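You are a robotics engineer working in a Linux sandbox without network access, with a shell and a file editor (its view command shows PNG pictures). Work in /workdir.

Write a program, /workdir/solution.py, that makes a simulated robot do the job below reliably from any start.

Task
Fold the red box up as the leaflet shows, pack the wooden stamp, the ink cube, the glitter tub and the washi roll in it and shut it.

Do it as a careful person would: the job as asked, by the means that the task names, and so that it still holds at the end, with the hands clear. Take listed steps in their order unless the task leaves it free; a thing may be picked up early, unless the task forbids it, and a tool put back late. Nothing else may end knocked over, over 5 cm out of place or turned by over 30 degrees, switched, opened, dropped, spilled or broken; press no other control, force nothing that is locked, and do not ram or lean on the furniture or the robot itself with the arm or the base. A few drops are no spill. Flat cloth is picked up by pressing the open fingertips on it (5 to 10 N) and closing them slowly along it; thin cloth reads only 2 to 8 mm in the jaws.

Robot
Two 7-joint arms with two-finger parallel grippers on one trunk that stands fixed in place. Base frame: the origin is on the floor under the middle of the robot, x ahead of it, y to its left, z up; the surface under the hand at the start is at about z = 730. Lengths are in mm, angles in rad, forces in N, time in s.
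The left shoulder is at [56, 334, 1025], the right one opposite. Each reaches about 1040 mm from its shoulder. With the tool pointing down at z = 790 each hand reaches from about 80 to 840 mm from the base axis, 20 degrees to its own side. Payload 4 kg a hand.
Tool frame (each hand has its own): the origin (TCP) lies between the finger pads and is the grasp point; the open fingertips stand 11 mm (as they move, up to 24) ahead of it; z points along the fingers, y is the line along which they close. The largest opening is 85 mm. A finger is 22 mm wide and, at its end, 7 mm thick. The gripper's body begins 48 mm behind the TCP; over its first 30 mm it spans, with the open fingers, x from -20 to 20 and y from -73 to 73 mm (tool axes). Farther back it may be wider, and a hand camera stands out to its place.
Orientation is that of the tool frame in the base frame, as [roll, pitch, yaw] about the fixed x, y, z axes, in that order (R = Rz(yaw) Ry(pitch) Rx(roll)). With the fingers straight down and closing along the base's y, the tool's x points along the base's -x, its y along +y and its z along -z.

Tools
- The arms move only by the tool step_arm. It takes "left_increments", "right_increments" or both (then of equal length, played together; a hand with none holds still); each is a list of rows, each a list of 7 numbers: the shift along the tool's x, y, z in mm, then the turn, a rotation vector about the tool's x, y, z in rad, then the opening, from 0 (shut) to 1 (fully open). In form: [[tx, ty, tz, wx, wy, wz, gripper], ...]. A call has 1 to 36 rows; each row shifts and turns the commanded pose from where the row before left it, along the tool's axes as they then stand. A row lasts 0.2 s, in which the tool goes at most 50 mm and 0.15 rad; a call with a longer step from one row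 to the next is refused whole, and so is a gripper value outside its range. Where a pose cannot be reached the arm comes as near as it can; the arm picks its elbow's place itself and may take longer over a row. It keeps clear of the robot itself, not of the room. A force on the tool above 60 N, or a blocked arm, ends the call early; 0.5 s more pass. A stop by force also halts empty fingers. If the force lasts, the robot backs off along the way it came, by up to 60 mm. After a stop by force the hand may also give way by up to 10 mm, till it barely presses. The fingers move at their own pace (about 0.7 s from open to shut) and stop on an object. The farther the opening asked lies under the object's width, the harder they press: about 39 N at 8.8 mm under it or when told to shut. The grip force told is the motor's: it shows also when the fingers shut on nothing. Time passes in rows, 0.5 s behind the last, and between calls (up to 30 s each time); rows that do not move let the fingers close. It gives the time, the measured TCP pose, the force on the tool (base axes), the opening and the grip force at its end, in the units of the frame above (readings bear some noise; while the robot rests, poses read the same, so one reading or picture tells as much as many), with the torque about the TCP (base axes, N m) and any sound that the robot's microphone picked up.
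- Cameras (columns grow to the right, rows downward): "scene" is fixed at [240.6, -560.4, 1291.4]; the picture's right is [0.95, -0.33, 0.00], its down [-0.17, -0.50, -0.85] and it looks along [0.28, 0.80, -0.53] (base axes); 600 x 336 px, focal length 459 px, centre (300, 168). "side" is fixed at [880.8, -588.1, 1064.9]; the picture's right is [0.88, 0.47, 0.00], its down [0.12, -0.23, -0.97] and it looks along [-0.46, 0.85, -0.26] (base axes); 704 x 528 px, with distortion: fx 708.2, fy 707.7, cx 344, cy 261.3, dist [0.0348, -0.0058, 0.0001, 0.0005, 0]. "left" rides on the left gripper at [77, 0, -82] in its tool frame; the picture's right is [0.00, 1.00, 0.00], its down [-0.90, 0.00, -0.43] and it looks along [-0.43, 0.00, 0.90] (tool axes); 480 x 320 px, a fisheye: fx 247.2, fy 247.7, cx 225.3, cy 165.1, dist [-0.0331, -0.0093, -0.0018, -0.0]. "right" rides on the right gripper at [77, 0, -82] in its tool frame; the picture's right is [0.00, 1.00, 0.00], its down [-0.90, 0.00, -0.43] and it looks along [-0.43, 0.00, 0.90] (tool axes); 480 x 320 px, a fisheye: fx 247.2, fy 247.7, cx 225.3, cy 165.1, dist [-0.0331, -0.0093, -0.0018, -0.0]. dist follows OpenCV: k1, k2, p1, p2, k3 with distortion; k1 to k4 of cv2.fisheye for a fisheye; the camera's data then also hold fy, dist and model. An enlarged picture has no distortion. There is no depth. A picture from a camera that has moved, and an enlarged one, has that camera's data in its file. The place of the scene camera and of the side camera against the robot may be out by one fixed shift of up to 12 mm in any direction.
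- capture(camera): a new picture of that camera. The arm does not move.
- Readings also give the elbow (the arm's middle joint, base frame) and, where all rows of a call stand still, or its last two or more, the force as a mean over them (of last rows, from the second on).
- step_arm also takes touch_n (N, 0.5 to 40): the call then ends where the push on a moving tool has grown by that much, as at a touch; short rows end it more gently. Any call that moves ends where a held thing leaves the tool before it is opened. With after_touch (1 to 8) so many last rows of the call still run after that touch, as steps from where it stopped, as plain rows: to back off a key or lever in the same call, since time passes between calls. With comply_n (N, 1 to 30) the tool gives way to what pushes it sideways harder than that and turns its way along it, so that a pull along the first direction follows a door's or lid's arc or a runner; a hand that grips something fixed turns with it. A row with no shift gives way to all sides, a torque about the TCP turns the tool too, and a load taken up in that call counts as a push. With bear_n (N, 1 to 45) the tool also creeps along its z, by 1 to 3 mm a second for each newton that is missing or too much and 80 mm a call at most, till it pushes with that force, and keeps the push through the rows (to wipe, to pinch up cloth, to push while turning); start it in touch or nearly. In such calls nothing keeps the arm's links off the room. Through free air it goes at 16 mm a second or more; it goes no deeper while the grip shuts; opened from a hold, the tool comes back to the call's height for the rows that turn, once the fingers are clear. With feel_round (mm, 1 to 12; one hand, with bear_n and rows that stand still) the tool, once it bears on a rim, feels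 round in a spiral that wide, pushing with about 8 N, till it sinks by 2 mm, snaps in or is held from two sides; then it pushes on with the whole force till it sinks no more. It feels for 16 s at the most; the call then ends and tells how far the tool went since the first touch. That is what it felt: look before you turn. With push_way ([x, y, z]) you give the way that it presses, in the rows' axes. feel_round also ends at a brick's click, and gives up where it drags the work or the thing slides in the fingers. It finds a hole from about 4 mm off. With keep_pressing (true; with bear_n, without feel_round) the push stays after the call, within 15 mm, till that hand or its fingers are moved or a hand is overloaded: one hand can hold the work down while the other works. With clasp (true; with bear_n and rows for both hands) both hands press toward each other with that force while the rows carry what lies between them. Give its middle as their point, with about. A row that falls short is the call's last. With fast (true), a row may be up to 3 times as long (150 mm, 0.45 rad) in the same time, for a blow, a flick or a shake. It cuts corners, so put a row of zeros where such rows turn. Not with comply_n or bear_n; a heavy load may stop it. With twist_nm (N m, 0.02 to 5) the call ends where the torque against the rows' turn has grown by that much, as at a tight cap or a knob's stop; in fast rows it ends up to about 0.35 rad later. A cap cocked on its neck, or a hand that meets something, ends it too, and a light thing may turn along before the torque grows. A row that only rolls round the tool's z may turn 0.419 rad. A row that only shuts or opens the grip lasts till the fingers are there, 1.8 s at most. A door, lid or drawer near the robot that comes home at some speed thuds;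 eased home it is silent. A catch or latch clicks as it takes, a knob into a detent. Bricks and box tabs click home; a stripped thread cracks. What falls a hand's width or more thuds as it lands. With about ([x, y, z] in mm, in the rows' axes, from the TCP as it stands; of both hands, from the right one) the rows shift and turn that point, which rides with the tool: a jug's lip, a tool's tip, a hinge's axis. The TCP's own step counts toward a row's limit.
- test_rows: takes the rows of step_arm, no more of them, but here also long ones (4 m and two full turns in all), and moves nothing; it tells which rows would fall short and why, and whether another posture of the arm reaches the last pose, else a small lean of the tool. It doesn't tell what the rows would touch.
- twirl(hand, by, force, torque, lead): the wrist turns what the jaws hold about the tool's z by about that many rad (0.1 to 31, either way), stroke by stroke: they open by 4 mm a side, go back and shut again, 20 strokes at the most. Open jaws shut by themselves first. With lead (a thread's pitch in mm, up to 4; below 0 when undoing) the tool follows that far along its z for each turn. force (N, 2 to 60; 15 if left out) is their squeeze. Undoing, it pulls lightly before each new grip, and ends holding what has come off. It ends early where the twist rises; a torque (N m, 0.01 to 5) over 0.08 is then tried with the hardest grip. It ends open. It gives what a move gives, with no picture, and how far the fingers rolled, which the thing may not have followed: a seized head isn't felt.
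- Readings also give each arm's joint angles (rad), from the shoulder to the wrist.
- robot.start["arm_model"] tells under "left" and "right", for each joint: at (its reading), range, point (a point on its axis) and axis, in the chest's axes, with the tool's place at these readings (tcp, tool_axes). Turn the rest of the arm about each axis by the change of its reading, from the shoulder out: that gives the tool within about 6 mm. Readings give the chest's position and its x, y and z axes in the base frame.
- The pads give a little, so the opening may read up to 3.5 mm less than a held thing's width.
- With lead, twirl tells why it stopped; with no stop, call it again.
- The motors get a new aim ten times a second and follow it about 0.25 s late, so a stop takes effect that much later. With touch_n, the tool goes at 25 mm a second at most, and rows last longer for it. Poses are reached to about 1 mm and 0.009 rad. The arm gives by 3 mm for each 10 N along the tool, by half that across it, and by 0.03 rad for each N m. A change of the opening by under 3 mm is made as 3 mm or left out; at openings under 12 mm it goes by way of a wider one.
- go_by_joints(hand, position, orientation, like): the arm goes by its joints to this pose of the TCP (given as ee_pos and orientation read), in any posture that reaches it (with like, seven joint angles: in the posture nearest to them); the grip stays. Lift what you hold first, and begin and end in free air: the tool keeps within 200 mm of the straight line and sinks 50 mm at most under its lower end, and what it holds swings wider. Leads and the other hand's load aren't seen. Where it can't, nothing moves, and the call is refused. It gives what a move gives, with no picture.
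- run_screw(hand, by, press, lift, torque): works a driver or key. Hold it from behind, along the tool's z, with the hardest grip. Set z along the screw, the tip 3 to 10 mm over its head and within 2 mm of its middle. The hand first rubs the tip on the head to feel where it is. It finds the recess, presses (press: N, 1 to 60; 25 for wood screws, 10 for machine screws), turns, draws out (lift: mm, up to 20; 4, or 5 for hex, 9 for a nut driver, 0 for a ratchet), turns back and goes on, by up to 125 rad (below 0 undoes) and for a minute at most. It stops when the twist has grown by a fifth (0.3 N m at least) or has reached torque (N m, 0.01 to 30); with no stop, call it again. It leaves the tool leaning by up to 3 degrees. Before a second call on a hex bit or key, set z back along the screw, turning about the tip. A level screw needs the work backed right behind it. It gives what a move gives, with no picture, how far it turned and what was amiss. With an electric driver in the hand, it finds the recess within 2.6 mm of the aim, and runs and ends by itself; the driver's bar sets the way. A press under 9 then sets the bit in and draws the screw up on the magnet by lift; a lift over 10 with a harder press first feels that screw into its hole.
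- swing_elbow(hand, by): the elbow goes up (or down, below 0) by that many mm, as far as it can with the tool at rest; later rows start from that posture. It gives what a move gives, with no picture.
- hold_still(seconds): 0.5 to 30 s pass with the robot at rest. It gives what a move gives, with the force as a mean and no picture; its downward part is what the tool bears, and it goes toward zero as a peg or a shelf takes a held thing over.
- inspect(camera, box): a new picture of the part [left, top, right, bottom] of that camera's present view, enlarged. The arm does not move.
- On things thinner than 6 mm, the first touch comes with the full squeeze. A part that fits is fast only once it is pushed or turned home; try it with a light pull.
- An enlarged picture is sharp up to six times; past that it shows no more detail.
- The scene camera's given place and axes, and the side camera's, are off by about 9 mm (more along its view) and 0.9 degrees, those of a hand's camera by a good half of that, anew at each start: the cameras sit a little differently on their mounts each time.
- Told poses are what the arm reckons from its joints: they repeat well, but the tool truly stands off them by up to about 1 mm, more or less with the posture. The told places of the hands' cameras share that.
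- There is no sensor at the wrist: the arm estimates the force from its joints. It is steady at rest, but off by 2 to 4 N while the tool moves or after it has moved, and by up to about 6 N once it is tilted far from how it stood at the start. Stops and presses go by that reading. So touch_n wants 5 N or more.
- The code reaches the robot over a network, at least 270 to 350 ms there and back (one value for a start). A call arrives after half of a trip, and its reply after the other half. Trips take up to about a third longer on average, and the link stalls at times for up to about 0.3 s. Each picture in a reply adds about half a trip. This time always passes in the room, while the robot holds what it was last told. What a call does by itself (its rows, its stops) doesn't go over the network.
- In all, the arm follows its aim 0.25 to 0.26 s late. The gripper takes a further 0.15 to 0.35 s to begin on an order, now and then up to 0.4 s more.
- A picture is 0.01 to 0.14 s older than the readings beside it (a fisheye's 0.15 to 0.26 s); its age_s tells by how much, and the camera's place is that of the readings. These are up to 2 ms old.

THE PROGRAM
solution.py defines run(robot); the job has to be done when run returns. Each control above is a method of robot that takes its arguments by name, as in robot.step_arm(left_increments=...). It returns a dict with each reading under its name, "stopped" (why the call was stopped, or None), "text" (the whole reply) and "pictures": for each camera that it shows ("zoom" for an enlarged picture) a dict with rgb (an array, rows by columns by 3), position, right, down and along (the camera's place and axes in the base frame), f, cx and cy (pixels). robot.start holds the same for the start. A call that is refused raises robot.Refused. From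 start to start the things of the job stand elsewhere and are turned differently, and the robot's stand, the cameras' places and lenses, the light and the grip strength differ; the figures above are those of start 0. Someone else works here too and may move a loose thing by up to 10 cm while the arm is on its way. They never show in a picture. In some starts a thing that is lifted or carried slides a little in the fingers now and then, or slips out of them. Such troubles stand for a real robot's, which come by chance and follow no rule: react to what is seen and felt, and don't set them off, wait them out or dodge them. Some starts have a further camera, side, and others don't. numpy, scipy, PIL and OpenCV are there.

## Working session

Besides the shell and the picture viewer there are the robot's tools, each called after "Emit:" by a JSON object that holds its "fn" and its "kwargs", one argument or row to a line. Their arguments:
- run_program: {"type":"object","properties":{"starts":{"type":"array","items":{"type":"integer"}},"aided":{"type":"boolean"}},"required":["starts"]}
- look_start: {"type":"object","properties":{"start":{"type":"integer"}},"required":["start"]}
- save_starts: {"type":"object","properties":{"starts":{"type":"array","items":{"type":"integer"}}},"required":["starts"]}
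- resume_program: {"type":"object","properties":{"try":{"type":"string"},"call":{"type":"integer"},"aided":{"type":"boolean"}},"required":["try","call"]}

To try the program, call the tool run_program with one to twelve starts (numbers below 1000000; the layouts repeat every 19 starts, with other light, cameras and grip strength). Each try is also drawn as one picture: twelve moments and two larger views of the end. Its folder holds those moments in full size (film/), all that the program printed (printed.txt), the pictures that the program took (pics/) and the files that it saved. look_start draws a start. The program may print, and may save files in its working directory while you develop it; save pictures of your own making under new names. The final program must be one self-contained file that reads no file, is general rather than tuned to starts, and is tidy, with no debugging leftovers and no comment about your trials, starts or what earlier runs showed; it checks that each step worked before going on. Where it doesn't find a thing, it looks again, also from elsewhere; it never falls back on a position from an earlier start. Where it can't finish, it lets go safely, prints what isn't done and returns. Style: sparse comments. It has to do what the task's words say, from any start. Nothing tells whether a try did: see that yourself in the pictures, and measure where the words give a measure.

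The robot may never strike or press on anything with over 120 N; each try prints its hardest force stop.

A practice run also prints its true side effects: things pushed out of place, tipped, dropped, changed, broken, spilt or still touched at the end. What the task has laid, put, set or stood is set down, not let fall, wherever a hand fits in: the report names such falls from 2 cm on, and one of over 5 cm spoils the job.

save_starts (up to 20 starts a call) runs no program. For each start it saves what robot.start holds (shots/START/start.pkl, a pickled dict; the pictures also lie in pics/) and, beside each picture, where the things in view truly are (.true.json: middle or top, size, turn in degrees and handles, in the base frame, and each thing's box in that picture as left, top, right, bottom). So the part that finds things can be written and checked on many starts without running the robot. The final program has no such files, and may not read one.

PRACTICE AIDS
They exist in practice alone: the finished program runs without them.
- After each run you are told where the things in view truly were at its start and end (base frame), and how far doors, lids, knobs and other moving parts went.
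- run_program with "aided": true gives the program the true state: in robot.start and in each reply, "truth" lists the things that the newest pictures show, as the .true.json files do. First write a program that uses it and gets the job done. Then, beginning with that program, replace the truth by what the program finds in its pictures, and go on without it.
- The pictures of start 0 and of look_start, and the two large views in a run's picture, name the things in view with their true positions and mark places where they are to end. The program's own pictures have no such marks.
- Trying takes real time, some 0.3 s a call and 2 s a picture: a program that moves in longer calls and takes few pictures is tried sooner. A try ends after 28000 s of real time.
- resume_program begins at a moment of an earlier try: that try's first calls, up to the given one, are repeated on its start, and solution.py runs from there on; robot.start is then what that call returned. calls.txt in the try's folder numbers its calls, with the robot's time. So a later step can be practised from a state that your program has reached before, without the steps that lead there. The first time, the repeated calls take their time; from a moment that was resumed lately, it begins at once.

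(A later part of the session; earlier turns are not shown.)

View /workdir/runs/067_start122/film.png

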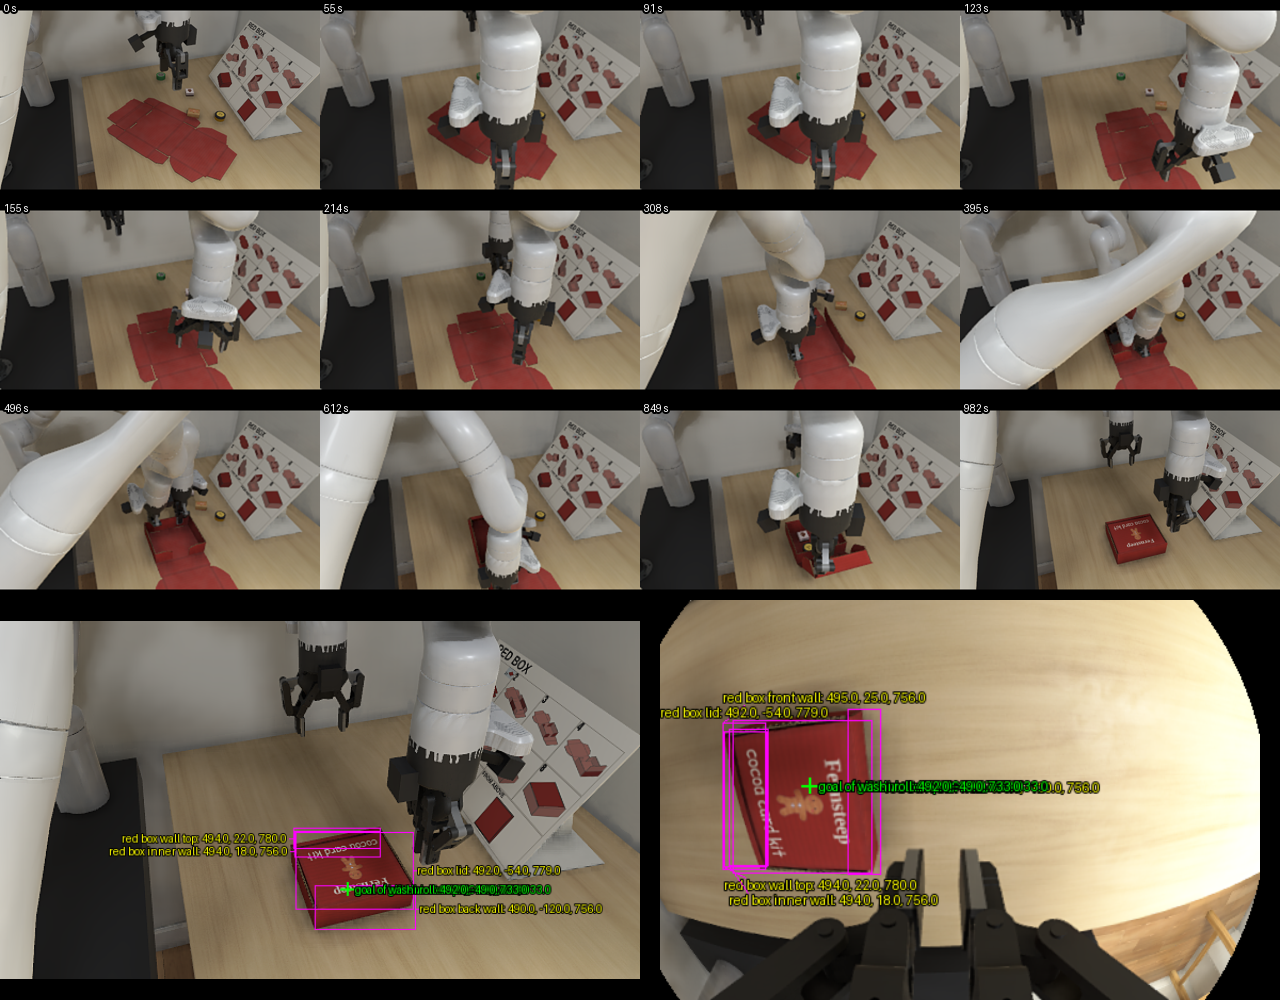

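Emit:
{"fn": "run_program", "kwargs": {
  "starts": [123,124,125,126,127,128,129,130],
  "aided": false
}}

```text
start 123: the program ran to its end; ended at 1129 s after 487 calls; force stops 0; side effects: none; picture: runs/068_start123/film.png
truly, at the start (base frame, mm): red box middle [400.0, -18.0, 732.0], turned 26.0 degrees; wooden stamp middle [634.0, -119.0, 740.0], turned -117.0 degrees; red box inside top [400.0, -17.0, 733.0], turned 26.0 degrees; ink cube middle [662.0, 178.0, 739.0], turned -138.0 degrees; glitter tub middle [553.0, 282.0, 741.0], turned -158.0 degrees; washi roll middle [508.0, 183.0, 740.0], turned 65.0 degrees; red box right front ear middle [538.0, -60.0, 732.0], turned to -0.0 degrees (shut 90.0, open 0.0); red box inner wall middle [465.0, -154.0, 732.0], turned to 0.0 degrees (shut 90.0, open 0.0); red box wall top middle [454.0, -129.0, 732.0], turned to 0.0 degrees (shut 90.0, open 0.0); red box front wall middle [442.0, -105.0, 732.0], turned to -0.0 degrees (shut 90.0, open 0.0); red box right side middle [495.0, 28.0, 732.0], turned to -0.0 degrees (shut 90.0, open 0.0); red box left front ear middle [347.0, -152.0, 732.0], turned to -0.0 degrees (shut 90.0, open 0.0); red box right lid wing middle [404.0, 193.0, 731.0], turned to 0.0 degrees (shut 90.0, open 0.0); box leaflet middle [814.0, -30.0, 863.0], turned -91.0 degrees; red box right back ear middle [454.0, 113.0, 732.0], turned to -0.0 degrees (shut 90.0, open 0.0); red box left side middle [305.0, -64.0, 732.0], turned to -0.0 degrees (shut 90.0, open 0.0)
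truly, at the end (base frame, mm): red box middle [473.0, -46.0, 731.0], turned -179.0 degrees; wooden stamp middle [442.0, -78.0, 743.0], turned -179.0 degrees; red box inside top [473.0, -48.0, 733.0], turned -179.0 degrees; ink cube middle [506.0, -77.0, 742.0], turned -89.0 degrees; glitter tub middle [505.0, -18.0, 744.0], turned -106.0 degrees; washi roll middle [440.0, -17.0, 743.0], turned 131.0 degrees; red box wall top middle [473.0, 23.0, 779.0], turned to 92.0 degrees (shut 90.0, open 0.0); red box left back ear middle [529.0, -114.0, 756.0], turned to 89.4 degrees (shut 90.0, open 0.0); red box back wall middle [474.0, -119.0, 756.0], turned to 87.5 degrees (shut 90.0, open 0.0); red box front wall middle [472.0, 26.0, 756.0], turned to 89.4 degrees (shut 90.0, open 0.0); red box inner wall middle [473.0, 19.0, 756.0], turned to 87.1 degrees (shut 90.0, open 0.0); red box lid flap middle [473.0, 14.0, 757.0], turned to 85.8 degrees (shut 90.0, open 0.0); red box right front ear middle [420.0, 22.0, 756.0], turned to 89.6 degrees (shut 90.0, open 0.0); red box left front ear middle [525.0, 23.0, 756.0], turned to 89.6 degrees (shut 90.0, open 0.0); red box lid middle [473.0, -53.0, 778.0], turned to 93.8 degrees (shut 90.0, open 0.0); red box right back ear middle [419.0, -115.0, 756.0], turned to 89.4 degrees (shut 90.0, open 0.0)
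truly, parts that move: red box right front ear turns from 90 (shut) to 0 (open) degrees: -0 at the start, -27.7 to 148 on the way, 89.6 at the end; red box inner wall turns from 90 (shut) to 0 (open) degrees: 0 at the start, 0 to 126.3 on the way, 87.1 at the end; red box wall top turns from 90 (shut) to 0 (open) degrees: 0 at the start, -0.1 to 93.9 on the way, 92 at the end; red box front wall turns from 90 (shut) to 0 (open) degrees: -0 at the start, -0 to 90.6 on the way, 89.4 at the end; red box right side turns from 90 (shut) to 0 (open) degrees: -0 at the start, -0 to 146 on the way, 89.6 at the end; red box left front ear turns from 90 (shut) to 0 (open) degrees: -0 at the start, -26.3 to 147.6 on the way, 89.6 at the end; red box right lid wing turns from 90 (shut) to 0 (open) degrees: 0 at the start, 0 to 153 on the way, 91.1 at the end; red box right back ear turns from 90 (shut) to 0 (open) degrees: -0 at the start, -27.7 to 152.8 on the way, 89.4 at the end
The box is folded, packed and shut.

start 124: the program ran to its end; ended at 953 s after 389 calls; force stops 0; side effects: none; picture: runs/068_start124/film.png
truly, at the start (base frame, mm): red box middle [444.0, 190.0, 731.0], turned 154.0 degrees; wooden stamp middle [635.0, 19.0, 740.0], turned 39.0 degrees; red box inside top [443.0, 188.0, 733.0], turned 154.0 degrees; ink cube middle [643.0, 189.0, 739.0], turned 10.0 degrees; glitter tub middle [647.0, 335.0, 741.0], turned -128.0 degrees; washi roll middle [556.0, 383.0, 740.0], turned -101.0 degrees; red box lid flap middle [325.0, -55.0, 731.0], turned to 0.0 degrees (shut 90.0, open 0.0); red box lid middle [363.0, 22.0, 731.0], turned to -0.0 degrees (shut 90.0, open 0.0); red box left lid wing middle [447.0, -22.0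, 731.0], turned to 0.0 degrees (shut 90.0, open 0.0); red box right front ear middle [392.0, 323.0, 731.0], turned to -0.0 degrees (shut 90.0, open 0.0); red box right side middle [349.0, 236.0, 731.0], turned to -0.0 degrees (shut 90.0, open 0.0); red box right lid wing middle [276.0, 61.0, 731.0], turned to 0.0 degrees (shut 90.0, open 0.0); red box back wall middle [402.0, 104.0, 731.0], turned to -0.0 degrees (shut 90.0, open 0.0); red box left back ear middle [497.0, 58.0, 731.0], turned to 0.0 degrees (shut 90.0, open 0.0); red box front wall middle [486.0, 276.0, 731.0], turned to -0.0 degrees (shut 90.0, open 0.0); red box right back ear middle [308.0, 150.0, 731.0], turned to 0.0 degrees (shut 90.0, open 0.0)
truly, at the end (base frame, mm): red box middle [467.0, -33.0, 731.0], turned -178.0 degrees; wooden stamp middle [434.0, -66.0, 743.0], turned 93.0 degrees; red box inside top [467.0, -34.0, 733.0], turned -178.0 degrees; ink cube middle [501.0, -64.0, 742.0], turned 92.0 degrees; glitter tub middle [433.0, -8.0, 744.0], turned -80.0 degrees; washi roll middle [496.0, -1.0, 743.0], turned -58.0 degrees; red box wall top middle [465.0, 36.0, 780.0], turned to 90.0 degrees (shut 90.0, open 0.0); red box left back ear middle [524.0, -99.0, 756.0], turned to 89.4 degrees (shut 90.0, open 0.0); red box back wall middle [470.0, -105.0, 756.0], turned to 87.5 degrees (shut 90.0, open 0.0); red box front wall middle [464.0, 39.0, 756.0], turned to 89.4 degrees (shut 90.0, open 0.0); red box inner wall middle [465.0, 32.0, 756.0], turned to 89.1 degrees (shut 90.0, open 0.0); red box lid flap middle [465.0, 28.0, 757.0], turned to 86.1 degrees (shut 90.0, open 0.0); red box left front ear middle [517.0, 38.0, 756.0], turned to 89.6 degrees (shut 90.0, open 0.0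); red box right front ear middle [412.0, 34.0, 756.0], turned to 89.6 degrees (shut 90.0, open 0.0); red box lid middle [467.0, -40.0, 778.0], turned to 93.6 degrees (shut 90.0, open 0.0); red box right back ear middle [415.0, -103.0, 756.0], turned to 89.4 degrees (shut 90.0, open 0.0)
truly, parts that move: red box lid flap turns from 90 (shut) to 0 (open) degrees: 0 at the start, 0 to 125.5 on the way, 86.1 at the end; red box lid turns from 90 (shut) to 0 (open) degrees: -0 at the start, -0.1 to 93.6 on the way, 93.6 at the end; red box left lid wing turns from 90 (shut) to 0 (open) degrees: 0 at the start, 0 to 153.9 on the way, 91.8 at the end; red box right front ear turns from 90 (shut) to 0 (open) degrees: -0 at the start, -28.1 to 148.7 on the way, 89.6 at the end; red box right side turns from 90 (shut) to 0 (open) degrees: -0 at the start, -0 to 146.8 on the way, 89.3 at the end; red box right lid wing turns from 90 (shut) to 0 (open) degrees: 0 at the start, 0 to 159.8 on the way, 95 at the end; red box back wall turns from 90 (shut) to 0 (open) degrees: -0 at the start, -0.9 to 91.1 on the way, 87.5 at the end; red box left back ear turns from 90 (shut) to 0 (open) degrees: 0 at the start, -27.6 to 151.3 on the way, 89.4 at the end
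The box is folded, packed and shut.

start 125: the program ran to its end; ended at 1032 s after 428 calls; force stops 0; side effects: none; picture: runs/068_start125/film.png
truly, at the start (base frame, mm): red box middle [487.0, 1.0, 731.0], turned -149.0 degrees; wooden stamp middle [621.0, -169.0, 743.0], turned -174.0 degrees; red box inside top [488.0, 0.0, 733.0], turned -149.0 degrees; ink cube middle [694.0, 205.0, 739.0], turned -29.0 degrees; glitter tub middle [579.0, 205.0, 741.0], turned -166.0 degrees; washi roll middle [609.0, 276.0, 740.0], turned 50.0 degrees; red box left front ear middle [527.0, 139.0, 731.0], turned to -0.0 degrees (shut 90.0, open 0.0); red box right back ear middle [446.0, -135.0, 731.0], turned to 0.0 degrees (shut 90.0, open 0.0); red box inner wall middle [410.0, 130.0, 731.0], turned to 0.0 degrees (shut 90.0, open 0.0); red box right side middle [397.0, -53.0, 731.0], turned to -0.0 degrees (shut 90.0, open 0.0); red box wall top middle [424.0, 107.0, 731.0], turned to 0.0 degrees (shut 90.0, open 0.0); red box back wall middle [536.0, -81.0, 731.0], turned to -0.0 degrees (shut 90.0, open 0.0); red box right lid wing middle [503.0, -210.0, 731.0], turned to 0.0 degrees (shut 90.0, open 0.0); red box front wall middle [438.0, 83.0, 731.0], turned to -0.0 degrees (shut 90.0, open 0.0); red box left side middle [578.0, 56.0, 731.0], turned to 0.0 degrees (shut 90.0, open 0.0); red box lid middle [583.0, -159.0, 731.0], turned to 0.0 degrees (shut 90.0, open 0.0)
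truly, at the end (base frame, mm): red box middle [514.0, -48.0, 731.0], turned 179.0 degrees; wooden stamp middle [482.0, -80.0, 743.0], turned 89.0 degrees; red box inside top [514.0, -50.0, 733.0], turned 179.0 degrees; ink cube middle [482.0, -22.0, 742.0], turned -1.0 degrees; glitter tub middle [547.0, -83.0, 744.0], turned -108.0 degrees; washi roll middle [548.0, -22.0, 743.0], turned 100.0 degrees; red box wall top middle [516.0, 20.0, 779.0], turned to 92.2 degrees (shut 90.0, open 0.0); red box left back ear middle [568.0, -118.0, 756.0], turned to 89.4 degrees (shut 90.0, open 0.0); red box back wall middle [513.0, -121.0, 756.0], turned to 87.4 degrees (shut 90.0, open 0.0); red box front wall middle [516.0, 23.0, 756.0], turned to 89.4 degrees (shut 90.0, open 0.0); red box inner wall middle [516.0, 16.0, 756.0], turned to 86.9 degrees (shut 90.0, open 0.0); red box lid flap middle [516.0, 12.0, 758.0], turned to 86.3 degrees (shut 90.0, open 0.0); red box left front ear middle [568.0, 19.0, 756.0], turned to 89.6 degrees (shut 90.0, open 0.0); red box right front ear middle [464.0, 21.0, 756.0], turned to 89.6 degrees (shut 90.0, open 0.0); red box lid middle [514.0, -56.0, 779.0], turned to 93.4 degrees (shut 90.0, open 0.0); red box right back ear middle [458.0, -116.0, 756.0], turned to 89.4 degrees (shut 90.0, open 0.0)
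truly, parts that move: red box left front ear turns from 90 (shut) to 0 (open) degrees: -0 at the start, -25.8 to 150.2 on the way, 89.6 at the end; red box right back ear turns from 90 (shut) to 0 (open) degrees: 0 at the start, -27 to 151.7 on the way, 89.4 at the end; red box inner wall turns from 90 (shut) to 0 (open) degrees: 0 at the start, 0 to 126.6 on the way, 86.9 at the end; red box right side turns from 90 (shut) to 0 (open) degrees: -0 at the start, -0 to 145.8 on the way, 89.7 at the end; red box wall top turns from 90 (shut) to 0 (open) degrees: 0 at the start, 0 to 95 on the way, 92.2 at the end; red box back wall turns from 90 (shut) to 0 (open) degrees: -0 at the start, -0.6 to 90.7 on the way, 87.4 at the end; red box right lid wing turns from 90 (shut) to 0 (open) degrees: 0 at the start, 0 to 152.7 on the way, 90.9 at the end; red box front wall turns from 90 (shut) to 0 (open) degrees: -0 at the start, -0 to 90.6 on the way, 89.4 at the end
The box is folded, packed and shut.

start 126: the program ran to its end; ended at 1000 s after 419 calls; force stops 0; side effects: none; picture: runs/068_start126/film.png
truly, at the start (base frame, mm): red box middle [405.0, 77.0, 732.0], turned -169.0 degrees; wooden stamp middle [599.0, -55.0, 740.0], turned 16.0 degrees; red box inside top [405.0, 76.0, 733.0], turned -169.0 degrees; ink cube middle [657.0, 175.0, 739.0], turned 79.0 degrees; glitter tub middle [626.0, 253.0, 741.0], turned 40.0 degrees; washi roll middle [629.0, 62.0, 740.0], turned -57.0 degrees; red box left lid wing middle [533.0, -91.0, 731.0], turned to 0.0 degrees (shut 90.0, open 0.0); red box lid flap middle [455.0, -190.0, 731.0], turned to -0.0 degrees (shut 90.0, open 0.0); red box lid middle [439.0, -106.0, 731.0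], turned to 0.1 degrees (shut 90.0, open 0.0); red box left back ear middle [526.0, 4.0, 732.0], turned to -0.0 degrees (shut 90.0, open 0.0); red box back wall middle [423.0, -17.0, 732.0], turned to -0.1 degrees (shut 90.0, open 0.0); red box right lid wing middle [346.0, -126.0, 731.0], turned to 0.0 degrees (shut 90.0, open 0.0); red box left front ear middle [490.0, 193.0, 732.0], turned to -0.0 degrees (shut 90.0, open 0.0); red box right back ear middle [319.0, -36.0, 732.0], turned to -0.0 degrees (shut 90.0, open 0.0); red box left side middle [509.0, 97.0, 732.0], turned to -0.0 degrees (shut 90.0, open 0.0); box leaflet middle [808.0, 21.0, 863.0], turned -88.0 degrees
truly, at the end (base frame, mm): red box middle [471.0, -48.0, 731.0], turned -179.0 degrees; wooden stamp middle [438.0, -79.0, 743.0], turned -89.0 degrees; red box inside top [471.0, -50.0, 733.0], turned -179.0 degrees; ink cube middle [438.0, -23.0, 742.0], turned -179.0 degrees; glitter tub middle [504.0, -22.0, 744.0], turned 93.0 degrees; washi roll middle [504.0, -79.0, 743.0], turned 15.0 degrees; red box wall top middle [470.0, 20.0, 779.0], turned to 92.1 degrees (shut 90.0, open 0.0); red box left back ear middle [526.0, -116.0, 756.0], turned to 89.4 degrees (shut 90.0, open 0.0); red box back wall middle [471.0, -121.0, 756.0], turned to 87.4 degrees (shut 90.0, open 0.0); red box front wall middle [470.0, 24.0, 756.0], turned to 89.4 degrees (shut 90.0, open 0.0); red box inner wall middle [470.0, 16.0, 756.0], turned to 87.1 degrees (shut 90.0, open 0.0); red box lid flap middle [470.0, 12.0, 758.0], turned to 86.2 degrees (shut 90.0, open 0.0); red box left front ear middle [522.0, 21.0, 756.0], turned to 89.6 degrees (shut 90.0, open 0.0); red box right front ear middle [418.0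, 20.0, 756.0], turned to 89.6 degrees (shut 90.0, open 0.0); red box lid middle [471.0, -55.0, 778.0], turned to 93.5 degrees (shut 90.0, open 0.0); red box right back ear middle [417.0, -117.0, 756.0], turned to 89.4 degrees (shut 90.0, open 0.0)
truly, parts that move: red box left lid wing turns from 90 (shut) to 0 (open) degrees: 0 at the start, 0 to 154.6 on the way, 91.9 at the end; red box lid flap turns from 90 (shut) to 0 (open) degrees: -0 at the start, -0 to 126.4 on the way, 86.2 at the end; red box lid turns from 90 (shut) to 0 (open) degrees: 0.1 at the start, 0 to 93.5 on the way, 93.5 at the end; red box left back ear turns from 90 (shut) to 0 (open) degrees: -0 at the start, -27.9 to 149.6 on the way, 89.4 at the end; red box back wall turns from 90 (shut) to 0 (open) degrees: -0.1 at the start, -0.8 to 90.8 on the way, 87.4 at the end; red box right lid wing turns from 90 (shut) to 0 (open) degrees: 0 at the start, 0 to 150.3 on the way, 89.5 at the end; red box left front ear turns from 90 (shut) to 0 (open) degrees: -0 at the start, -27.9 to 147.8 on the way, 89.6 at the end; red box right back ear turns from 90 (shut) to 0 (open) degrees: -0 at the start, -28 to 153.2 on the way, 89.4 at the end
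The box is folded, packed and shut.

start 127: the program ran to its end; ended at 944 s after 405 calls; force stops 0; side effects: none; picture: runs/068_start127/film.png
truly, at the start (base frame, mm): red box middle [481.0, 5.0, 731.0], turned 174.0 degrees; wooden stamp middle [637.0, -191.0, 740.0], turned -99.0 degrees; red box inside top [481.0, 3.0, 733.0], turned 174.0 degrees; ink cube middle [667.0, 17.0, 739.0], turned 121.0 degrees; glitter tub middle [490.0, 350.0, 741.0], turned 154.0 degrees; washi roll middle [577.0, 228.0, 740.0], turned 91.0 degrees; red box left back ear middle [576.0, -101.0, 731.0], turned to 0.0 degrees (shut 90.0, open 0.0); red box left lid wing middle [555.0, -194.0, 731.0], turned to 0.0 degrees (shut 90.0, open 0.0); red box back wall middle [471.0, -90.0, 731.0], turned to -0.0 degrees (shut 90.0, open 0.0); red box lid middle [461.0, -180.0, 731.0], turned to -0.0 degrees (shut 90.0, open 0.0); red box left side middle [586.0, -7.0, 731.0], turned to -0.0 degrees (shut 90.0, open 0.0); red box lid flap middle [452.0, -266.0, 731.0], turned to 0.0 degrees (shut 90.0, open 0.0); red box right lid wing middle [366.0, -173.0, 731.0], turned to 0.0 degrees (shut 90.0, open 0.0); red box right back ear middle [366.0, -78.0, 731.0], turned to 0.0 degrees (shut 90.0, open 0.0); red box inner wall middle [497.0, 154.0, 731.0], turned to 0.0 degrees (shut 90.0, open 0.0); red box wall top middle [495.0, 127.0, 731.0], turned to -0.0 degrees (shut 90.0, open 0.0)
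truly, at the end (base frame, mm): red box middle [491.0, -52.0, 731.0], turned -179.0 degrees; wooden stamp middle [458.0, -84.0, 743.0], turned -179.0 degrees; red box inside top [491.0, -53.0, 733.0], turned -179.0 degrees; ink cube middle [525.0, -85.0, 742.0], turned -180.0 degrees; glitter tub middle [524.0, -26.0, 744.0], turned -134.0 degrees; washi roll middle [457.0, -24.0, 743.0], turned 148.0 degrees; red box wall top middle [489.0, 17.0, 780.0], turned to 88.4 degrees (shut 90.0, open 0.0); red box left back ear middle [547.0, -119.0, 756.0], turned to 89.4 degrees (shut 90.0, open 0.0); red box back wall middle [492.0, -124.0, 756.0], turned to 87.4 degrees (shut 90.0, open 0.0); red box front wall middle [489.0, 20.0, 756.0], turned to 89.4 degrees (shut 90.0, open 0.0); red box lid flap middle [489.0, 9.0, 759.0], turned to 86.7 degrees (shut 90.0, open 0.0); red box inner wall middle [489.0, 13.0, 756.0], turned to 90.7 degrees (shut 90.0, open 0.0); red box left front ear middle [542.0, 18.0, 756.0], turned to 89.6 degrees (shut 90.0, open 0.0); red box right front ear middle [437.0, 16.0, 756.0], turned to 89.6 degrees (shut 90.0, open 0.0); red box lid middle [491.0, -59.0, 779.0], turned to 93.0 degrees (shut 90.0, open 0.0); red box right back ear middle [437.0, -121.0, 756.0], turned to 89.4 degrees (shut 90.0, open 0.0)
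truly, parts that move: red box left back ear turns from 90 (shut) to 0 (open) degrees: 0 at the start, -26.6 to 150.2 on the way, 89.4 at the end; red box left lid wing turns from 90 (shut) to 0 (open) degrees: 0 at the start, 0 to 156.3 on the way, 92.8 at the end; red box back wall turns from 90 (shut) to 0 (open) degrees: -0 at the start, -0.9 to 90.5 on the way, 87.4 at the end; red box lid turns from 90 (shut) to 0 (open) degrees: -0 at the start, -0 to 93 on the way, 93 at the end; red box left side turns from 90 (shut) to 0 (open) degrees: -0 at the start, -0 to 145.7 on the way, 89.3 at the end; red box lid flap turns from 90 (shut) to 0 (open) degrees: 0 at the start, 0 to 126.1 on the way, 86.7 at the end; red box right lid wing turns from 90 (shut) to 0 (open) degrees: 0 at the start, 0 to 151.8 on the way, 90.4 at the end; red box right back ear turns from 90 (shut) to 0 (open) degrees: 0 at the start, -27.1 to 151.8 on the way, 89.4 at the end
The box is folded, packed and shut.

start 128: the program ran to its end; ended at 1130 s after 453 calls; force stops 0; side effects: none; picture: runs/068_start128/film.png
truly, at the start (base frame, mm): red box middle [360.0, 112.0, 732.0], turned -21.0 degrees; wooden stamp middle [591.0, -1.0, 740.0], turned -62.0 degrees; red box inside top [361.0, 113.0, 733.0], turned -21.0 degrees; ink cube middle [513.0, -111.0, 739.0], turned -60.0 degrees; glitter tub middle [646.0, 260.0, 741.0], turned 133.0 degrees; washi roll middle [615.0, 164.0, 740.0], turned -27.0 degrees; red box lid flap middle [458.0, 366.0, 731.0], turned to -0.0 degrees (shut 90.0, open 0.0); red box right front ear middle [424.0, -17.0, 732.0], turned to -0.0 degrees (shut 90.0, open 0.0); red box lid middle [427.0, 286.0, 731.0],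 turned to 0.1 degrees (shut 90.0, open 0.0); red box right lid wing middle [517.0, 254.0, 731.0], turned to 0.0 degrees (shut 90.0, open 0.0); red box right side middle [459.0, 74.0, 732.0], turned to -0.0 degrees (shut 90.0, open 0.0); red box left lid wing middle [339.0, 322.0, 731.0], turned to 0.0 degrees (shut 90.0, open 0.0); red box inner wall middle [306.0, -29.0, 732.0], turned to 0.0 degrees (shut 90.0, open 0.0); red box wall top middle [316.0, -3.0, 732.0], turned to 0.0 degrees (shut 90.0, open 0.0); red box back wall middle [395.0, 201.0, 732.0], turned to -0.1 degrees (shut 90.0, open 0.0); red box front wall middle [326.0, 22.0, 732.0], turned to -0.0 degrees (shut 90.0, open 0.0)
truly, at the end (base frame, mm): red box middle [472.0, -43.0, 731.0], turned -180.0 degrees; wooden stamp middle [439.0, -76.0, 743.0], turned -180.0 degrees; red box inside top [472.0, -44.0, 733.0], turned -180.0 degrees; ink cube middle [506.0, -75.0, 742.0], turned 0.0 degrees; glitter tub middle [505.0, -17.0, 744.0], turned -174.0 degrees; washi roll middle [440.0, -16.0, 745.0], turned 36.0 degrees; red box wall top middle [472.0, 26.0, 780.0], turned to 90.1 degrees (shut 90.0, open 0.0); red box left back ear middle [527.0, -111.0, 756.0], turned to 89.4 degrees (shut 90.0, open 0.0); red box back wall middle [472.0, -115.0, 756.0], turned to 87.5 degrees (shut 90.0, open 0.0); red box front wall middle [472.0, 29.0, 756.0], turned to 89.4 degrees (shut 90.0, open 0.0); red box inner wall middle [472.0, 22.0, 756.0], turned to 89.0 degrees (shut 90.0, open 0.0); red box lid flap middle [472.0, 18.0, 757.0], turned to 85.8 degrees (shut 90.0, open 0.0); red box left front ear middle [524.0, 26.0, 756.0], turned to 89.6 degrees (shut 90.0, open 0.0); red box right front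 ear middle [419.0, 26.0, 756.0], turned to 89.6 degrees (shut 90.0, open 0.0); red box lid middle [472.0, -50.0, 778.0], turned to 93.8 degrees (shut 90.0, open 0.0); red box right back ear middle [418.0, -111.0, 756.0], turned to 89.4 degrees (shut 90.0, open 0.0)
truly, parts that move: red box lid flap turns from 90 (shut) to 0 (open) degrees: -0 at the start, -0 to 126.3 on the way, 85.8 at the end; red box right front ear turns from 90 (shut) to 0 (open) degrees: -0 at the start, -27.9 to 147.5 on the way, 89.6 at the end; red box lid turns from 90 (shut) to 0 (open) degrees: 0.1 at the start, -0 to 93.9 on the way, 93.8 at the end; red box right lid wing turns from 90 (shut) to 0 (open) degrees: 0 at the start, 0 to 151.5 on the way, 90.2 at the end; red box right side turns from 90 (shut) to 0 (open) degrees: -0 at the start, -0 to 146.5 on the way, 89.4 at the end; red box left lid wing turns from 90 (shut) to 0 (open) degrees: 0 at the start, 0 to 155 on the way, 92 at the end; red box inner wall turns from 90 (shut) to 0 (open) degrees: 0 at the start, 0 to 128.4 on the way, 89 at the end; red box wall top turns from 90 (shut) to 0 (open) degrees: 0 at the start, -0.1 to 91.7 on the way, 90.1 at the end
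The box is folded, packed and shut.

start 129: the program ran to its end; ended at 996 s after 409 calls; force stops 0; side effects: none; picture: runs/068_start129/film.png
truly, at the start (base frame, mm): red box middle [435.0, 199.0, 731.0], turned -176.0 degrees; wooden stamp middle [641.0, 85.0, 740.0], turned -121.0 degrees; red box inside top [435.0, 197.0, 733.0], turned -176.0 degrees; ink cube middle [635.0, 160.0, 739.0], turned 44.0 degrees; glitter tub middle [504.0, 353.0, 744.0], turned -161.0 degrees; washi roll middle [591.0, 356.0, 740.0], turned 162.0 degrees; red box right lid wing middle [354.0, 3.0, 731.0], turned to 0.0 degrees (shut 90.0, open 0.0); red box lid middle [448.0, 13.0, 731.0], turned to 0.0 degrees (shut 90.0, open 0.0); red box lid flap middle [454.0, -72.0, 731.0], turned to 0.0 degrees (shut 90.0, open 0.0); red box right back ear middle [336.0, 96.0, 731.0], turned to 0.0 degrees (shut 90.0, open 0.0); red box back wall middle [442.0, 104.0, 731.0], turned to 0.0 degrees (shut 90.0, open 0.0); red box left lid wing middle [543.0, 17.0, 731.0], turned to 0.0 degrees (shut 90.0, open 0.0); red box inner wall middle [424.0, 349.0, 731.0], turned to 0.0 degrees (shut 90.0, open 0.0); red box wall top middle [426.0, 322.0, 731.0], turned to 0.0 degrees (shut 90.0, open 0.0); red box front wall middle [428.0, 295.0, 731.0], turned to -0.0 degrees (shut 90.0, open 0.0); red box right side middle [329.0, 191.0, 731.0], turned to -0.0 degrees (shut 90.0, open 0.0)
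truly, at the end (base frame, mm): red box middle [480.0, -51.0, 731.0], turned 178.0 degrees; wooden stamp middle [446.0, -81.0, 743.0], turned -92.0 degrees; red box inside top [480.0, -52.0, 733.0], turned 178.0 degrees; ink cube middle [512.0, -82.0, 742.0], turned 87.0 degrees; glitter tub middle [447.0, -27.0, 744.0], turned -94.0 degrees; washi roll middle [513.0, -28.0, 743.0], turned -158.0 degrees; red box wall top middle [482.0, 18.0, 779.0], turned to 91.9 degrees (shut 90.0, open 0.0); red box left back ear middle [532.0, -121.0, 756.0], turned to 89.4 degrees (shut 90.0, open 0.0); red box back wall middle [477.0, -123.0, 756.0], turned to 87.4 degrees (shut 90.0, open 0.0); red box front wall middle [482.0, 21.0, 756.0], turned to 89.4 degrees (shut 90.0, open 0.0); red box inner wall middle [482.0, 14.0, 756.0], turned to 87.2 degrees (shut 90.0, open 0.0); red box lid flap middle [482.0, 10.0, 758.0], turned to 86.2 degrees (shut 90.0, open 0.0); red box left front ear middle [535.0, 16.0, 756.0], turned to 89.6 degrees (shut 90.0, open 0.0); red box right front ear middle [430.0, 20.0, 756.0], turned to 89.6 degrees (shut 90.0, open 0.0); red box lid middle [479.0, -58.0, 778.0], turned to 93.5 degrees (shut 90.0, open 0.0); red box right back ear middle [422.0, -117.0, 756.0], turned to 89.4 degrees (shut 90.0, open 0.0)
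truly, parts that move: red box right lid wing turns from 90 (shut) to 0 (open) degrees: 0 at the start, 0 to 150.5 on the way, 89.6 at the end; red box lid turns from 90 (shut) to 0 (open) degrees: 0 at the start, 0 to 93.5 on the way, 93.5 at the end; red box lid flap turns from 90 (shut) to 0 (open) degrees: 0 at the start, 0 to 126 on the way, 86.2 at the end; red box right back ear turns from 90 (shut) to 0 (open) degrees: 0 at the start, -27.9 to 151.5 on the way, 89.4 at the end; red box back wall turns from 90 (shut) to 0 (open) degrees: 0 at the start, -0.3 to 91.1 on the way, 87.4 at the end; red box left lid wing turns from 90 (shut) to 0 (open) degrees: 0 at the start, 0 to 154.2 on the way, 91.6 at the end; red box inner wall turns from 90 (shut) to 0 (open) degrees: 0 at the start, 0 to 125.3 on the way, 87.2 at the end; red box wall top turns from 90 (shut) to 0 (open) degrees: 0 at the start, 0 to 93.8 on the way, 91.9 at the end
The box is folded, packed and shut.

start 130: the program ran to its end; ended at 935 s after 404 calls; force stops 0; side effects: none; picture: runs/068_start130/film.png
truly, at the start (base frame, mm): red box middle [404.0, -9.0, 732.0], turned -148.0 degrees; wooden stamp middle [660.0, -216.0, 740.0], turned 91.0 degrees; red box inside top [405.0, -10.0, 733.0], turned -148.0 degrees; ink cube middle [570.0, 104.0, 739.0], turned -55.0 degrees; glitter tub middle [454.0, 322.0, 741.0], turned 67.0 degrees; washi roll middle [649.0, -29.0, 740.0], turned 97.0 degrees; red box left front ear middle [442.0, 129.0, 732.0], turned to -0.0 degrees (shut 90.0, open 0.0); red box lid flap middle [547.0, -240.0, 731.0], turned to -0.0 degrees (shut 90.0, open 0.0); red box right lid wing middle [422.0, -220.0, 731.0], turned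 to 0.0 degrees (shut 90.0, open 0.0); red box lid middle [502.0, -167.0, 731.0], turned to 0.1 degrees (shut 90.0, open 0.0); red box left side middle [494.0, 47.0, 732.0], turned to -0.0 degrees (shut 90.0, open 0.0); red box inner wall middle [325.0, 119.0, 732.0], turned to 0.0 degrees (shut 90.0, open 0.0); red box wall top middle [339.0, 96.0, 732.0], turned to 0.0 degrees (shut 90.0, open 0.0); red box front wall middle [353.0, 72.0, 732.0], turned to -0.0 degrees (shut 90.0, open 0.0); red box back wall middle [454.0, -90.0, 732.0], turned to -0.1 degrees (shut 90.0, open 0.0); red box left lid wing middle [584.0, -120.0, 731.0], turned to 0.0 degrees (shut 90.0, open 0.0)
truly, at the end (base frame, mm): red box middle [475.0, -42.0, 731.0], turned -179.0 degrees; wooden stamp middle [443.0, -75.0, 743.0], turned 91.0 degrees; red box inside top [475.0, -43.0, 733.0], turned -179.0 degrees; ink cube middle [442.0, -17.0, 742.0], turned 1.0 degrees; glitter tub middle [508.0, -16.0, 744.0], turned 114.0 degrees; washi roll middle [509.0, -73.0, 743.0], turned 174.0 degrees; red box wall top middle [473.0, 27.0, 779.0], turned to 92.1 degrees (shut 90.0, open 0.0); red box left back ear middle [531.0, -109.0, 756.0], turned to 89.4 degrees (shut 90.0, open 0.0); red box back wall middle [477.0, -114.0, 756.0], turned to 87.4 degrees (shut 90.0, open 0.0); red box front wall middle [473.0, 30.0, 756.0], turned to 89.4 degrees (shut 90.0, open 0.0); red box inner wall middle [473.0, 23.0, 756.0], turned to 87.1 degrees (shut 90.0, open 0.0); red box lid flap middle [473.0, 18.0, 758.0], turned to 86.2 degrees (shut 90.0, open 0.0); red box left front ear middle [526.0, 28.0, 756.0], turned to 89.6 degrees (shut 90.0, open 0.0); red box right front ear middle [421.0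, 25.0, 756.0], turned to 89.6 degrees (shut 90.0, open 0.0); red box lid middle [475.0, -49.0, 778.0], turned to 93.4 degrees (shut 90.0, open 0.0); red box right back ear middle [422.0, -112.0, 756.0], turned to 89.4 degrees (shut 90.0, open 0.0)
truly, parts that move: red box left front ear turns from 90 (shut) to 0 (open) degrees: -0 at the start, -27.4 to 148 on the way, 89.6 at the end; red box lid flap turns from 90 (shut) to 0 (open) degrees: -0 at the start, -0 to 127.4 on the way, 86.2 at the end; red box right lid wing turns from 90 (shut) to 0 (open) degrees: 0 at the start, 0 to 151.5 on the way, 90.2 at the end; red box lid turns from 90 (shut) to 0 (open) degrees: 0.1 at the start, 0 to 93.4 on the way, 93.4 at the end; red box left side turns from 90 (shut) to 0 (open) degrees: -0 at the start, -0 to 146 on the way, 89.7 at the end; red box inner wall turns from 90 (shut) to 0 (open) degrees: 0 at the start, 0 to 127 on the way, 87.1 at the end; red box wall top turns from 90 (shut) to 0 (open) degrees: 0 at the start, -0.1 to 93.8 on the way, 92.1 at the end; red box front wall turns from 90 (shut) to 0 (open) degrees: -0 at the start, -0 to 90.6 on the way, 89.4 at the end
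The box is folded, packed and shut.
```

```bash
cd /workdir && cmp solution.py runs/068_start130/solution.py && cmp solution.py runs/067_start100/solution.py && echo same
grep -n "^KINDS" -A3 solution.py
python - <<'EOF'
import glob,cv2,numpy as np,re
R=sorted(glob.glob('runs/067_start*')+glob.glob('runs/068_start*'))
T=[]
for r in R:
    im=cv2.imread(r+'/film.png')[620:980,0:640]
    im=cv2.resize(im[100:360,180:580],(320,208));cv2.putText(im,r[-3:],(4,18),0,.6,(0,255,255),2);T.append(im)
    c=open(r+'/calls.txt').read()
    print(r[-3:],'joint moves',c.count('go_by_joints'),'| other text:',set(re.sub(r'^\d+ [\d.]+ s ','',l) for l in c.splitlines())-{'step_arm','capture','hold_still','go_by_joints'})
cv2.imwrite('v/ends_068.png',np.vstack([np.hstack(T[i:i+4]) for i in range(0,20,4)]))
EOF
tail -135 runs/068_start128/calls.txt | awk '{printf "%s:%s:%s ",$1,$2,substr($4,1,2)}'; echo; ls runs/068_start128/pics | grep png | tr '\n' ' '
```

```text
same
532:KINDS = {'wooden stamp': (36, 46, 21), 'ink cube': (34, 34, 19),
533-         'glitter tub': (40, 40, 22), 'washi roll': (42, 42, 20)}
534-STAMP, INK, TUB, WASHI = KINDS
535-ROUND = (TUB, WASHI)
100 joint moves 30 | other text: set()
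112 joint moves 38 | other text: set()
113 joint moves 32 | other text: set()
114 joint moves 33 | other text: set()
115 joint moves 36 | other text: set()
116 joint moves 30 | other text: set()
117 joint moves 27 | other text: set()
118 joint moves 28 | other text: set()
119 joint moves 35 | other text: set()
120 joint moves 32 | other text: set()
121 joint moves 29 | other text: set()
122 joint moves 29 | other text: set()
123 joint moves 39 | other text: set()
124 joint moves 26 | other text: set()
125 joint moves 31 | other text: set()
126 joint moves 31 | other text: set()
127 joint moves 31 | other text: set()
128 joint moves 36 | other text: set()
129 joint moves 30 | other text: set()
130 joint moves 28 | other text: set()
319:843.0:st 320:843.4:ca 321:844.0:ca 322:845.6:st 323:856.3:go 324:858.0:st 325:866.0:go 326:867.5:st 327:868.0:ca 328:869.8:st 329:870.3:ca 330:872.3:st 331:874.7:st 332:876.4:st 333:878.0:ho 334:879.7:st 335:885.3:st 336:885.8:ca 337:886.4:ca 338:888.5:st 339:892.0:st 340:893.6:st 341:895.1:ho 342:896.9:st 343:898.5:st 344:899.0:ca 345:899.8:ca 346:900.3:ca 347:901.9:st 348:908.6:go 349:912.1:go 350:914.0:st 351:914.4:ca 352:916.1:st 353:916.6:ca 354:918.3:st 355:920.6:st 356:922.2:st 357:923.6:ho 358:925.3:st 359:929.9:st 360:930.3:ca 361:930.9:ca 362:932.9:st 363:936.4:st 364:938.3:st 365:939.7:ho 366:941.4:st 367:942.9:st 368:943.3:ca 369:944.1:ca 370:944.7:ca 371:946.3:st 372:951.4:go 373:952.9:st 374:953.3:ca 375:955.1:st 376:955.5:ca 377:957.1:st 378:959.4:st 379:961.1:st 380:962.5:ho 381:964.2:st 382:969.6:st 383:970.1:ca 384:970.6:ca 385:972.6:st 386:976.1:st 387:977.6:st 388:979.0:ho 389:980.7:st 390:982.3:st 391:982.7:ca 392:983.4:ca 393:984.0:ca 394:985.8:st 395:990.9:go 396:992.5:st 397:992.9:ca 398:994.7:st 399:995.1:ca 400:996.9:st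 401:999.3:st 402:1001.0:st 403:1002.4:ho 404:1004.3:st 405:1008.9:st 406:1009.3:ca 407:1009.9:ca 408:1012.0:st 409:1015.5:st 410:1017.5:st 411:1018.9:ho 412:1020.6:st 413:1022.3:st 414:1022.6:ca 415:1023.3:ca 416:1023.9:ca 417:1025.6:st 418:1031.8:go 419:1039.5:go 420:1054.2:go 421:1055.7:st 422:1056.2:ca 423:1056.8:ca 424:1058.6:st 425:1060.3:st 426:1062.2:st 427:1067.5:st 428:1071.2:st 429:1075.1:st 430:1076.6:st 431:1078.2:st 432:1079.7:st 433:1083.3:st 434:1085.2:st 435:1086.7:st 436:1087.8:st 437:1089.4:st 438:1090.7:st 439:1091.2:ca 440:1091.8:ca 441:1094.7:st 442:1097.3:st 443:1103.2:ho 444:1104.9:st 445:1107.2:st 446:1109.9:st 447:1120.8:ho 448:1121.3:ca 449:1122.0:ca 450:1124.5:st 451:1125.8:st 452:1128.2:st 453:1129.5:st 
000_left.png 000_right.png 000_scene.png 000_side.png 001_left.png 002_right.png 006_left.png 007_right.png 012_left.png 013_right.png 019_left.png 021_left.png 037_left.png 044_right.png 046_right.png 061_right.png 067_left.png 068_right.png 077_left.png 078_right.png 083_left.png 084_right.png 092_left.png 093_right.png 096_left.png 097_right.png 105_left.png 106_right.png 110_left.png 111_right.png 118_left.png 119_right.png 124_left.png 125_right.png 132_left.png 133_right.png 138_left.png 139_right.png 142_left.png 143_right.png 147_left.png 148_right.png 153_left.png 154_right.png 155_left.png 156_right.png 158_left.png 159_right.png 172_left.png 173_right.png 177_left.png 178_right.png 190_left.png 191_right.png 195_left.png 196_right.png 200_left.png 201_right.png 206_left.png 207_right.png 212_left.png 213_right.png 216_left.png 217_right.png 221_left.png 222_right.png 227_left.png 228_right.png 233_left.png 234_right.png 238_left.png 239_right.png 250_left.png 251_right.png 283_left.png 284_right.png 293_left.png 294_right.png 299_left.png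 300_right.png 313_left.png 314_right.png 320_left.png 321_right.png 330_left.png 331_right.png 333_left.png 334_right.png 342_left.png 344_right.png 347_left.png 348_right.png 356_left.png 357_right.png 360_left.png 361_right.png 366_left.png 367_right.png 373_right.png 375_right.png 383_left.png 384_right.png 391_right.png 392_left.png 393_right.png 398_left.png 400_left.png 408_left.png 409_right.png 416_left.png 417_left.png 418_right.png 422_left.png 424_left.png 432_left.png 433_right.png 440_left.png 441_left.png 442_right.png 446_left.png 448_left.png 455_left.png 456_right.png 464_left.png 465_left.png 466_right.png 472_left.png 473_right.png 490_left.png 491_right.png 499_left.png 500_right.png 
```

View /workdir/runs/068_start128/film.png

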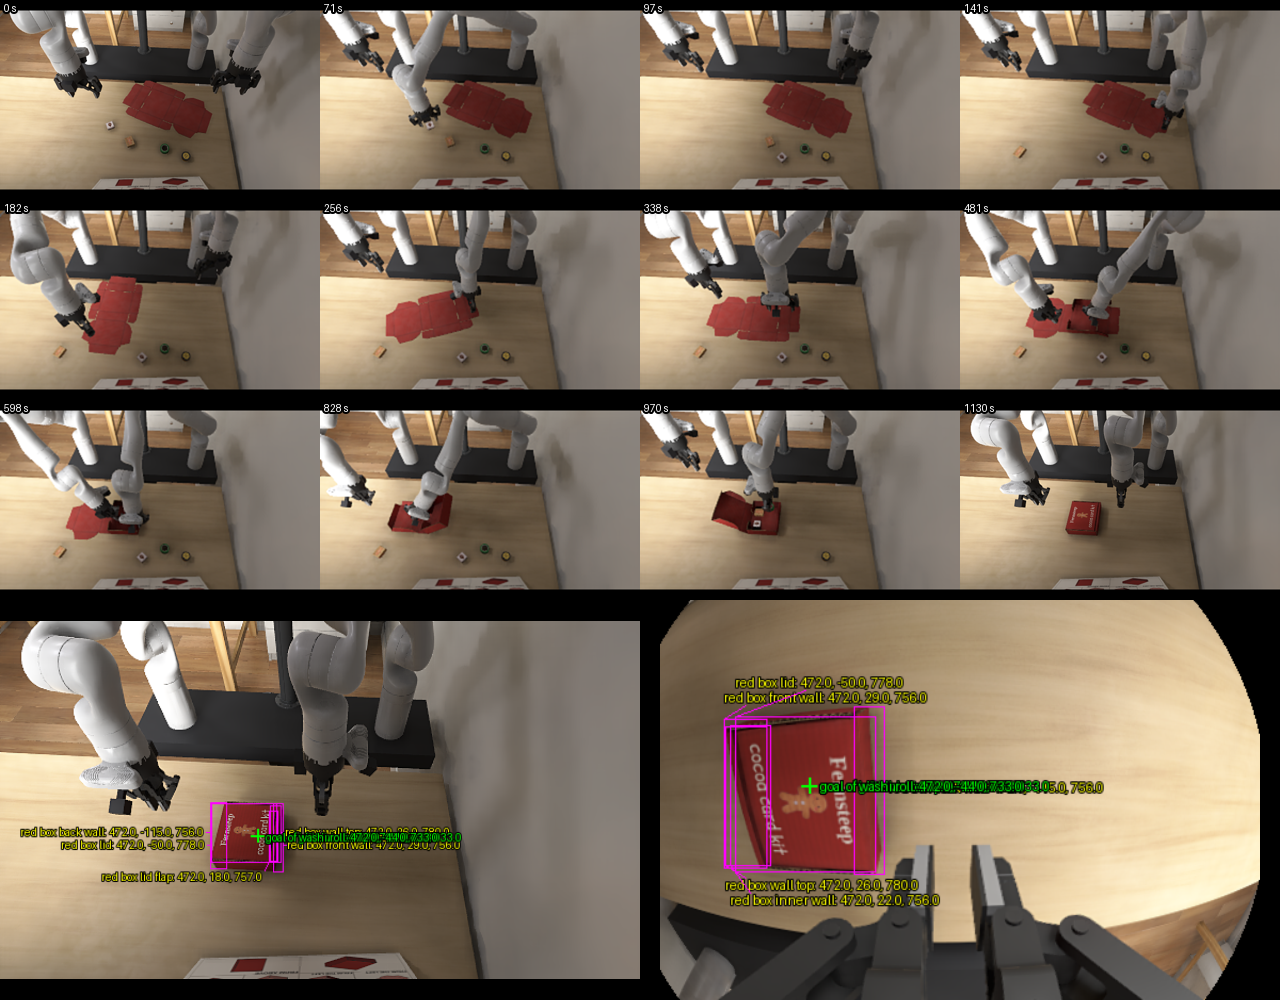

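```bash
cd /workdir && python - <<'EOF'
import glob,cv2,numpy as np,re
P='runs/068_start128/pics/'
cv2.imwrite('v/in128.png',np.vstack([np.hstack([cv2.imread(P+n+'.png') for n in row]) for row in (('440_left','455_left','464_left'),('465_left','472_left','473_right'))]))
for r in sorted(glob.glob('runs/067_start*')+glob.glob('runs/068_start*')):
    s=''.join({'step_arm':'s','capture':'c','hold_still':'h','go_by_joints':'G'}[l.split()[-1]] for l in open(r+'/calls.txt') if l.strip() and l.split()[-1] in('step_arm','capture','hold_still','go_by_joints'))
    picks=[m.start() for m in re.finditer('Gscsc',s)]
    late=[p for p in picks if p>len(s)-190]
    print(r[-3:],'picks',len(picks),'late',len(late),s[late[0]:-30] if late else '')
EOF
```

```text
100 picks 5 late 4 GscscssshssccssshsscccsGGscscssshssccssshsscccsGscscssshssccssshsscccsGscscssshssccssshsscccsGGGscc
112 picks 6 late 4 GscscssshssccssshsscccsGscscssshssccssshsscccsGscscssshssccssshsscccsGscscssshssccssshsscccsGGGsccs
113 picks 8 late 4 GscscssshssccssshsscccsGscscssshssccssshsscccsGscscssshssccssshsscccsGscscssshssccssshsscccsGGGscc
114 picks 7 late 4 GscscssshssccssshsscccsGscscssshssccssshsscccsGscscssshssccssshsscccsGGscscssshssccssshsscccsGGGscc
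115 picks 5 late 5 GscscssshssccssshsscccsGscscsGGccGGccGGccccGGscscssshssccssshsscccsGGscscssshssccssshsscccsGscscssshssccssshsscccsGGGscc
116 picks 4 late 4 GscscssshssccssshsscccsGGscscssshssccssshsscccsGscsGGccccGGscscssshssccssshsscccsGscscssshssccssshsscccsGGGscc
117 picks 4 late 4 GscscssshssccssshsscccsGscscssshssccssshsscccsGscscssshssccssshsscccsGscscssshssccssshsscccsGGGscc
118 picks 5 late 4 GscscssshssccssshsscccsGscscssshssccssshsscccsGscscssshssccssshsscccsGscscssshssccssshsscccsGGGscc
119 picks 6 late 5 GscscssshssccssshsscccsGGscscsGGccccGGscscssshssccssshsscccsGGscscssshssccssshsscccsGscscssshssccssshsscccsGGGsc
120 picks 8 late 5 GscscssshssccssshsscccsGscscsGGccccGGscscssshssccssshsscccsGscscssshssccssshsscccsGscscssshssccssshsscccsGGGscc
121 picks 4 late 4 GscscssshssccssshsscccsGscscssshssccssshsscccsGscscssshssccssshsscccsGscscssshssccssshsscccsGGGscc
122 picks 5 late 4 GscscssshssccssshsscccsGscscssshssccssshsscccsGscscssshssccssshsscccsGscscssshssccssshsscccsGGGscc
123 picks 6 late 4 GscscssshssccssshsscccsGGscscssshssccssshsscccsGscscssshssccssshsscccsGscscssshssccssshsscccsGGGscc
124 picks 4 late 4 GscscssshssccssshsscccsGscscssshssccssshsscccsGscscssshssccssshsscccsGscscssshssccssshsscccsGGGscc
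125 picks 6 late 4 GscscssshssccssshsscccsGGscscssshssccssshsscccsGscscssshssccssshsscccsGscscssshssccssshsscccsGGGscc
126 picks 6 late 4 GscscssshssccssshsscccsGGscscssshssccssshsscccsGscscssshssccssshsscccsGscscssshssccssshsscccsGGGscc
127 picks 6 late 5 GscscssshssccssshsscccsGGscscssshssccssshsscccsGscscssshssccssshsscccsGscscssshssssGGccccGGscscssshssccssshsscccsGGGsc
128 picks 6 late 4 GscscssshssccssshsscccsGGscscssshssccssshsscccsGscscssshssccssshsscccsGscscssshssccssshsscccsGGGscc
129 picks 6 late 5 GscscssshssccssshsscccsGscscssshssccssshsscccsGscscssshshshssGGccccGGscscssshssccssshsscccsGscscssshssccssshsscccsGGGscc
130 picks 6 late 4 GscscssshssccssshsscccsGGscscssshssccssshsscccsGscscssshssccssshsscccsGscscssshssccssshsscccsGGGscc
```

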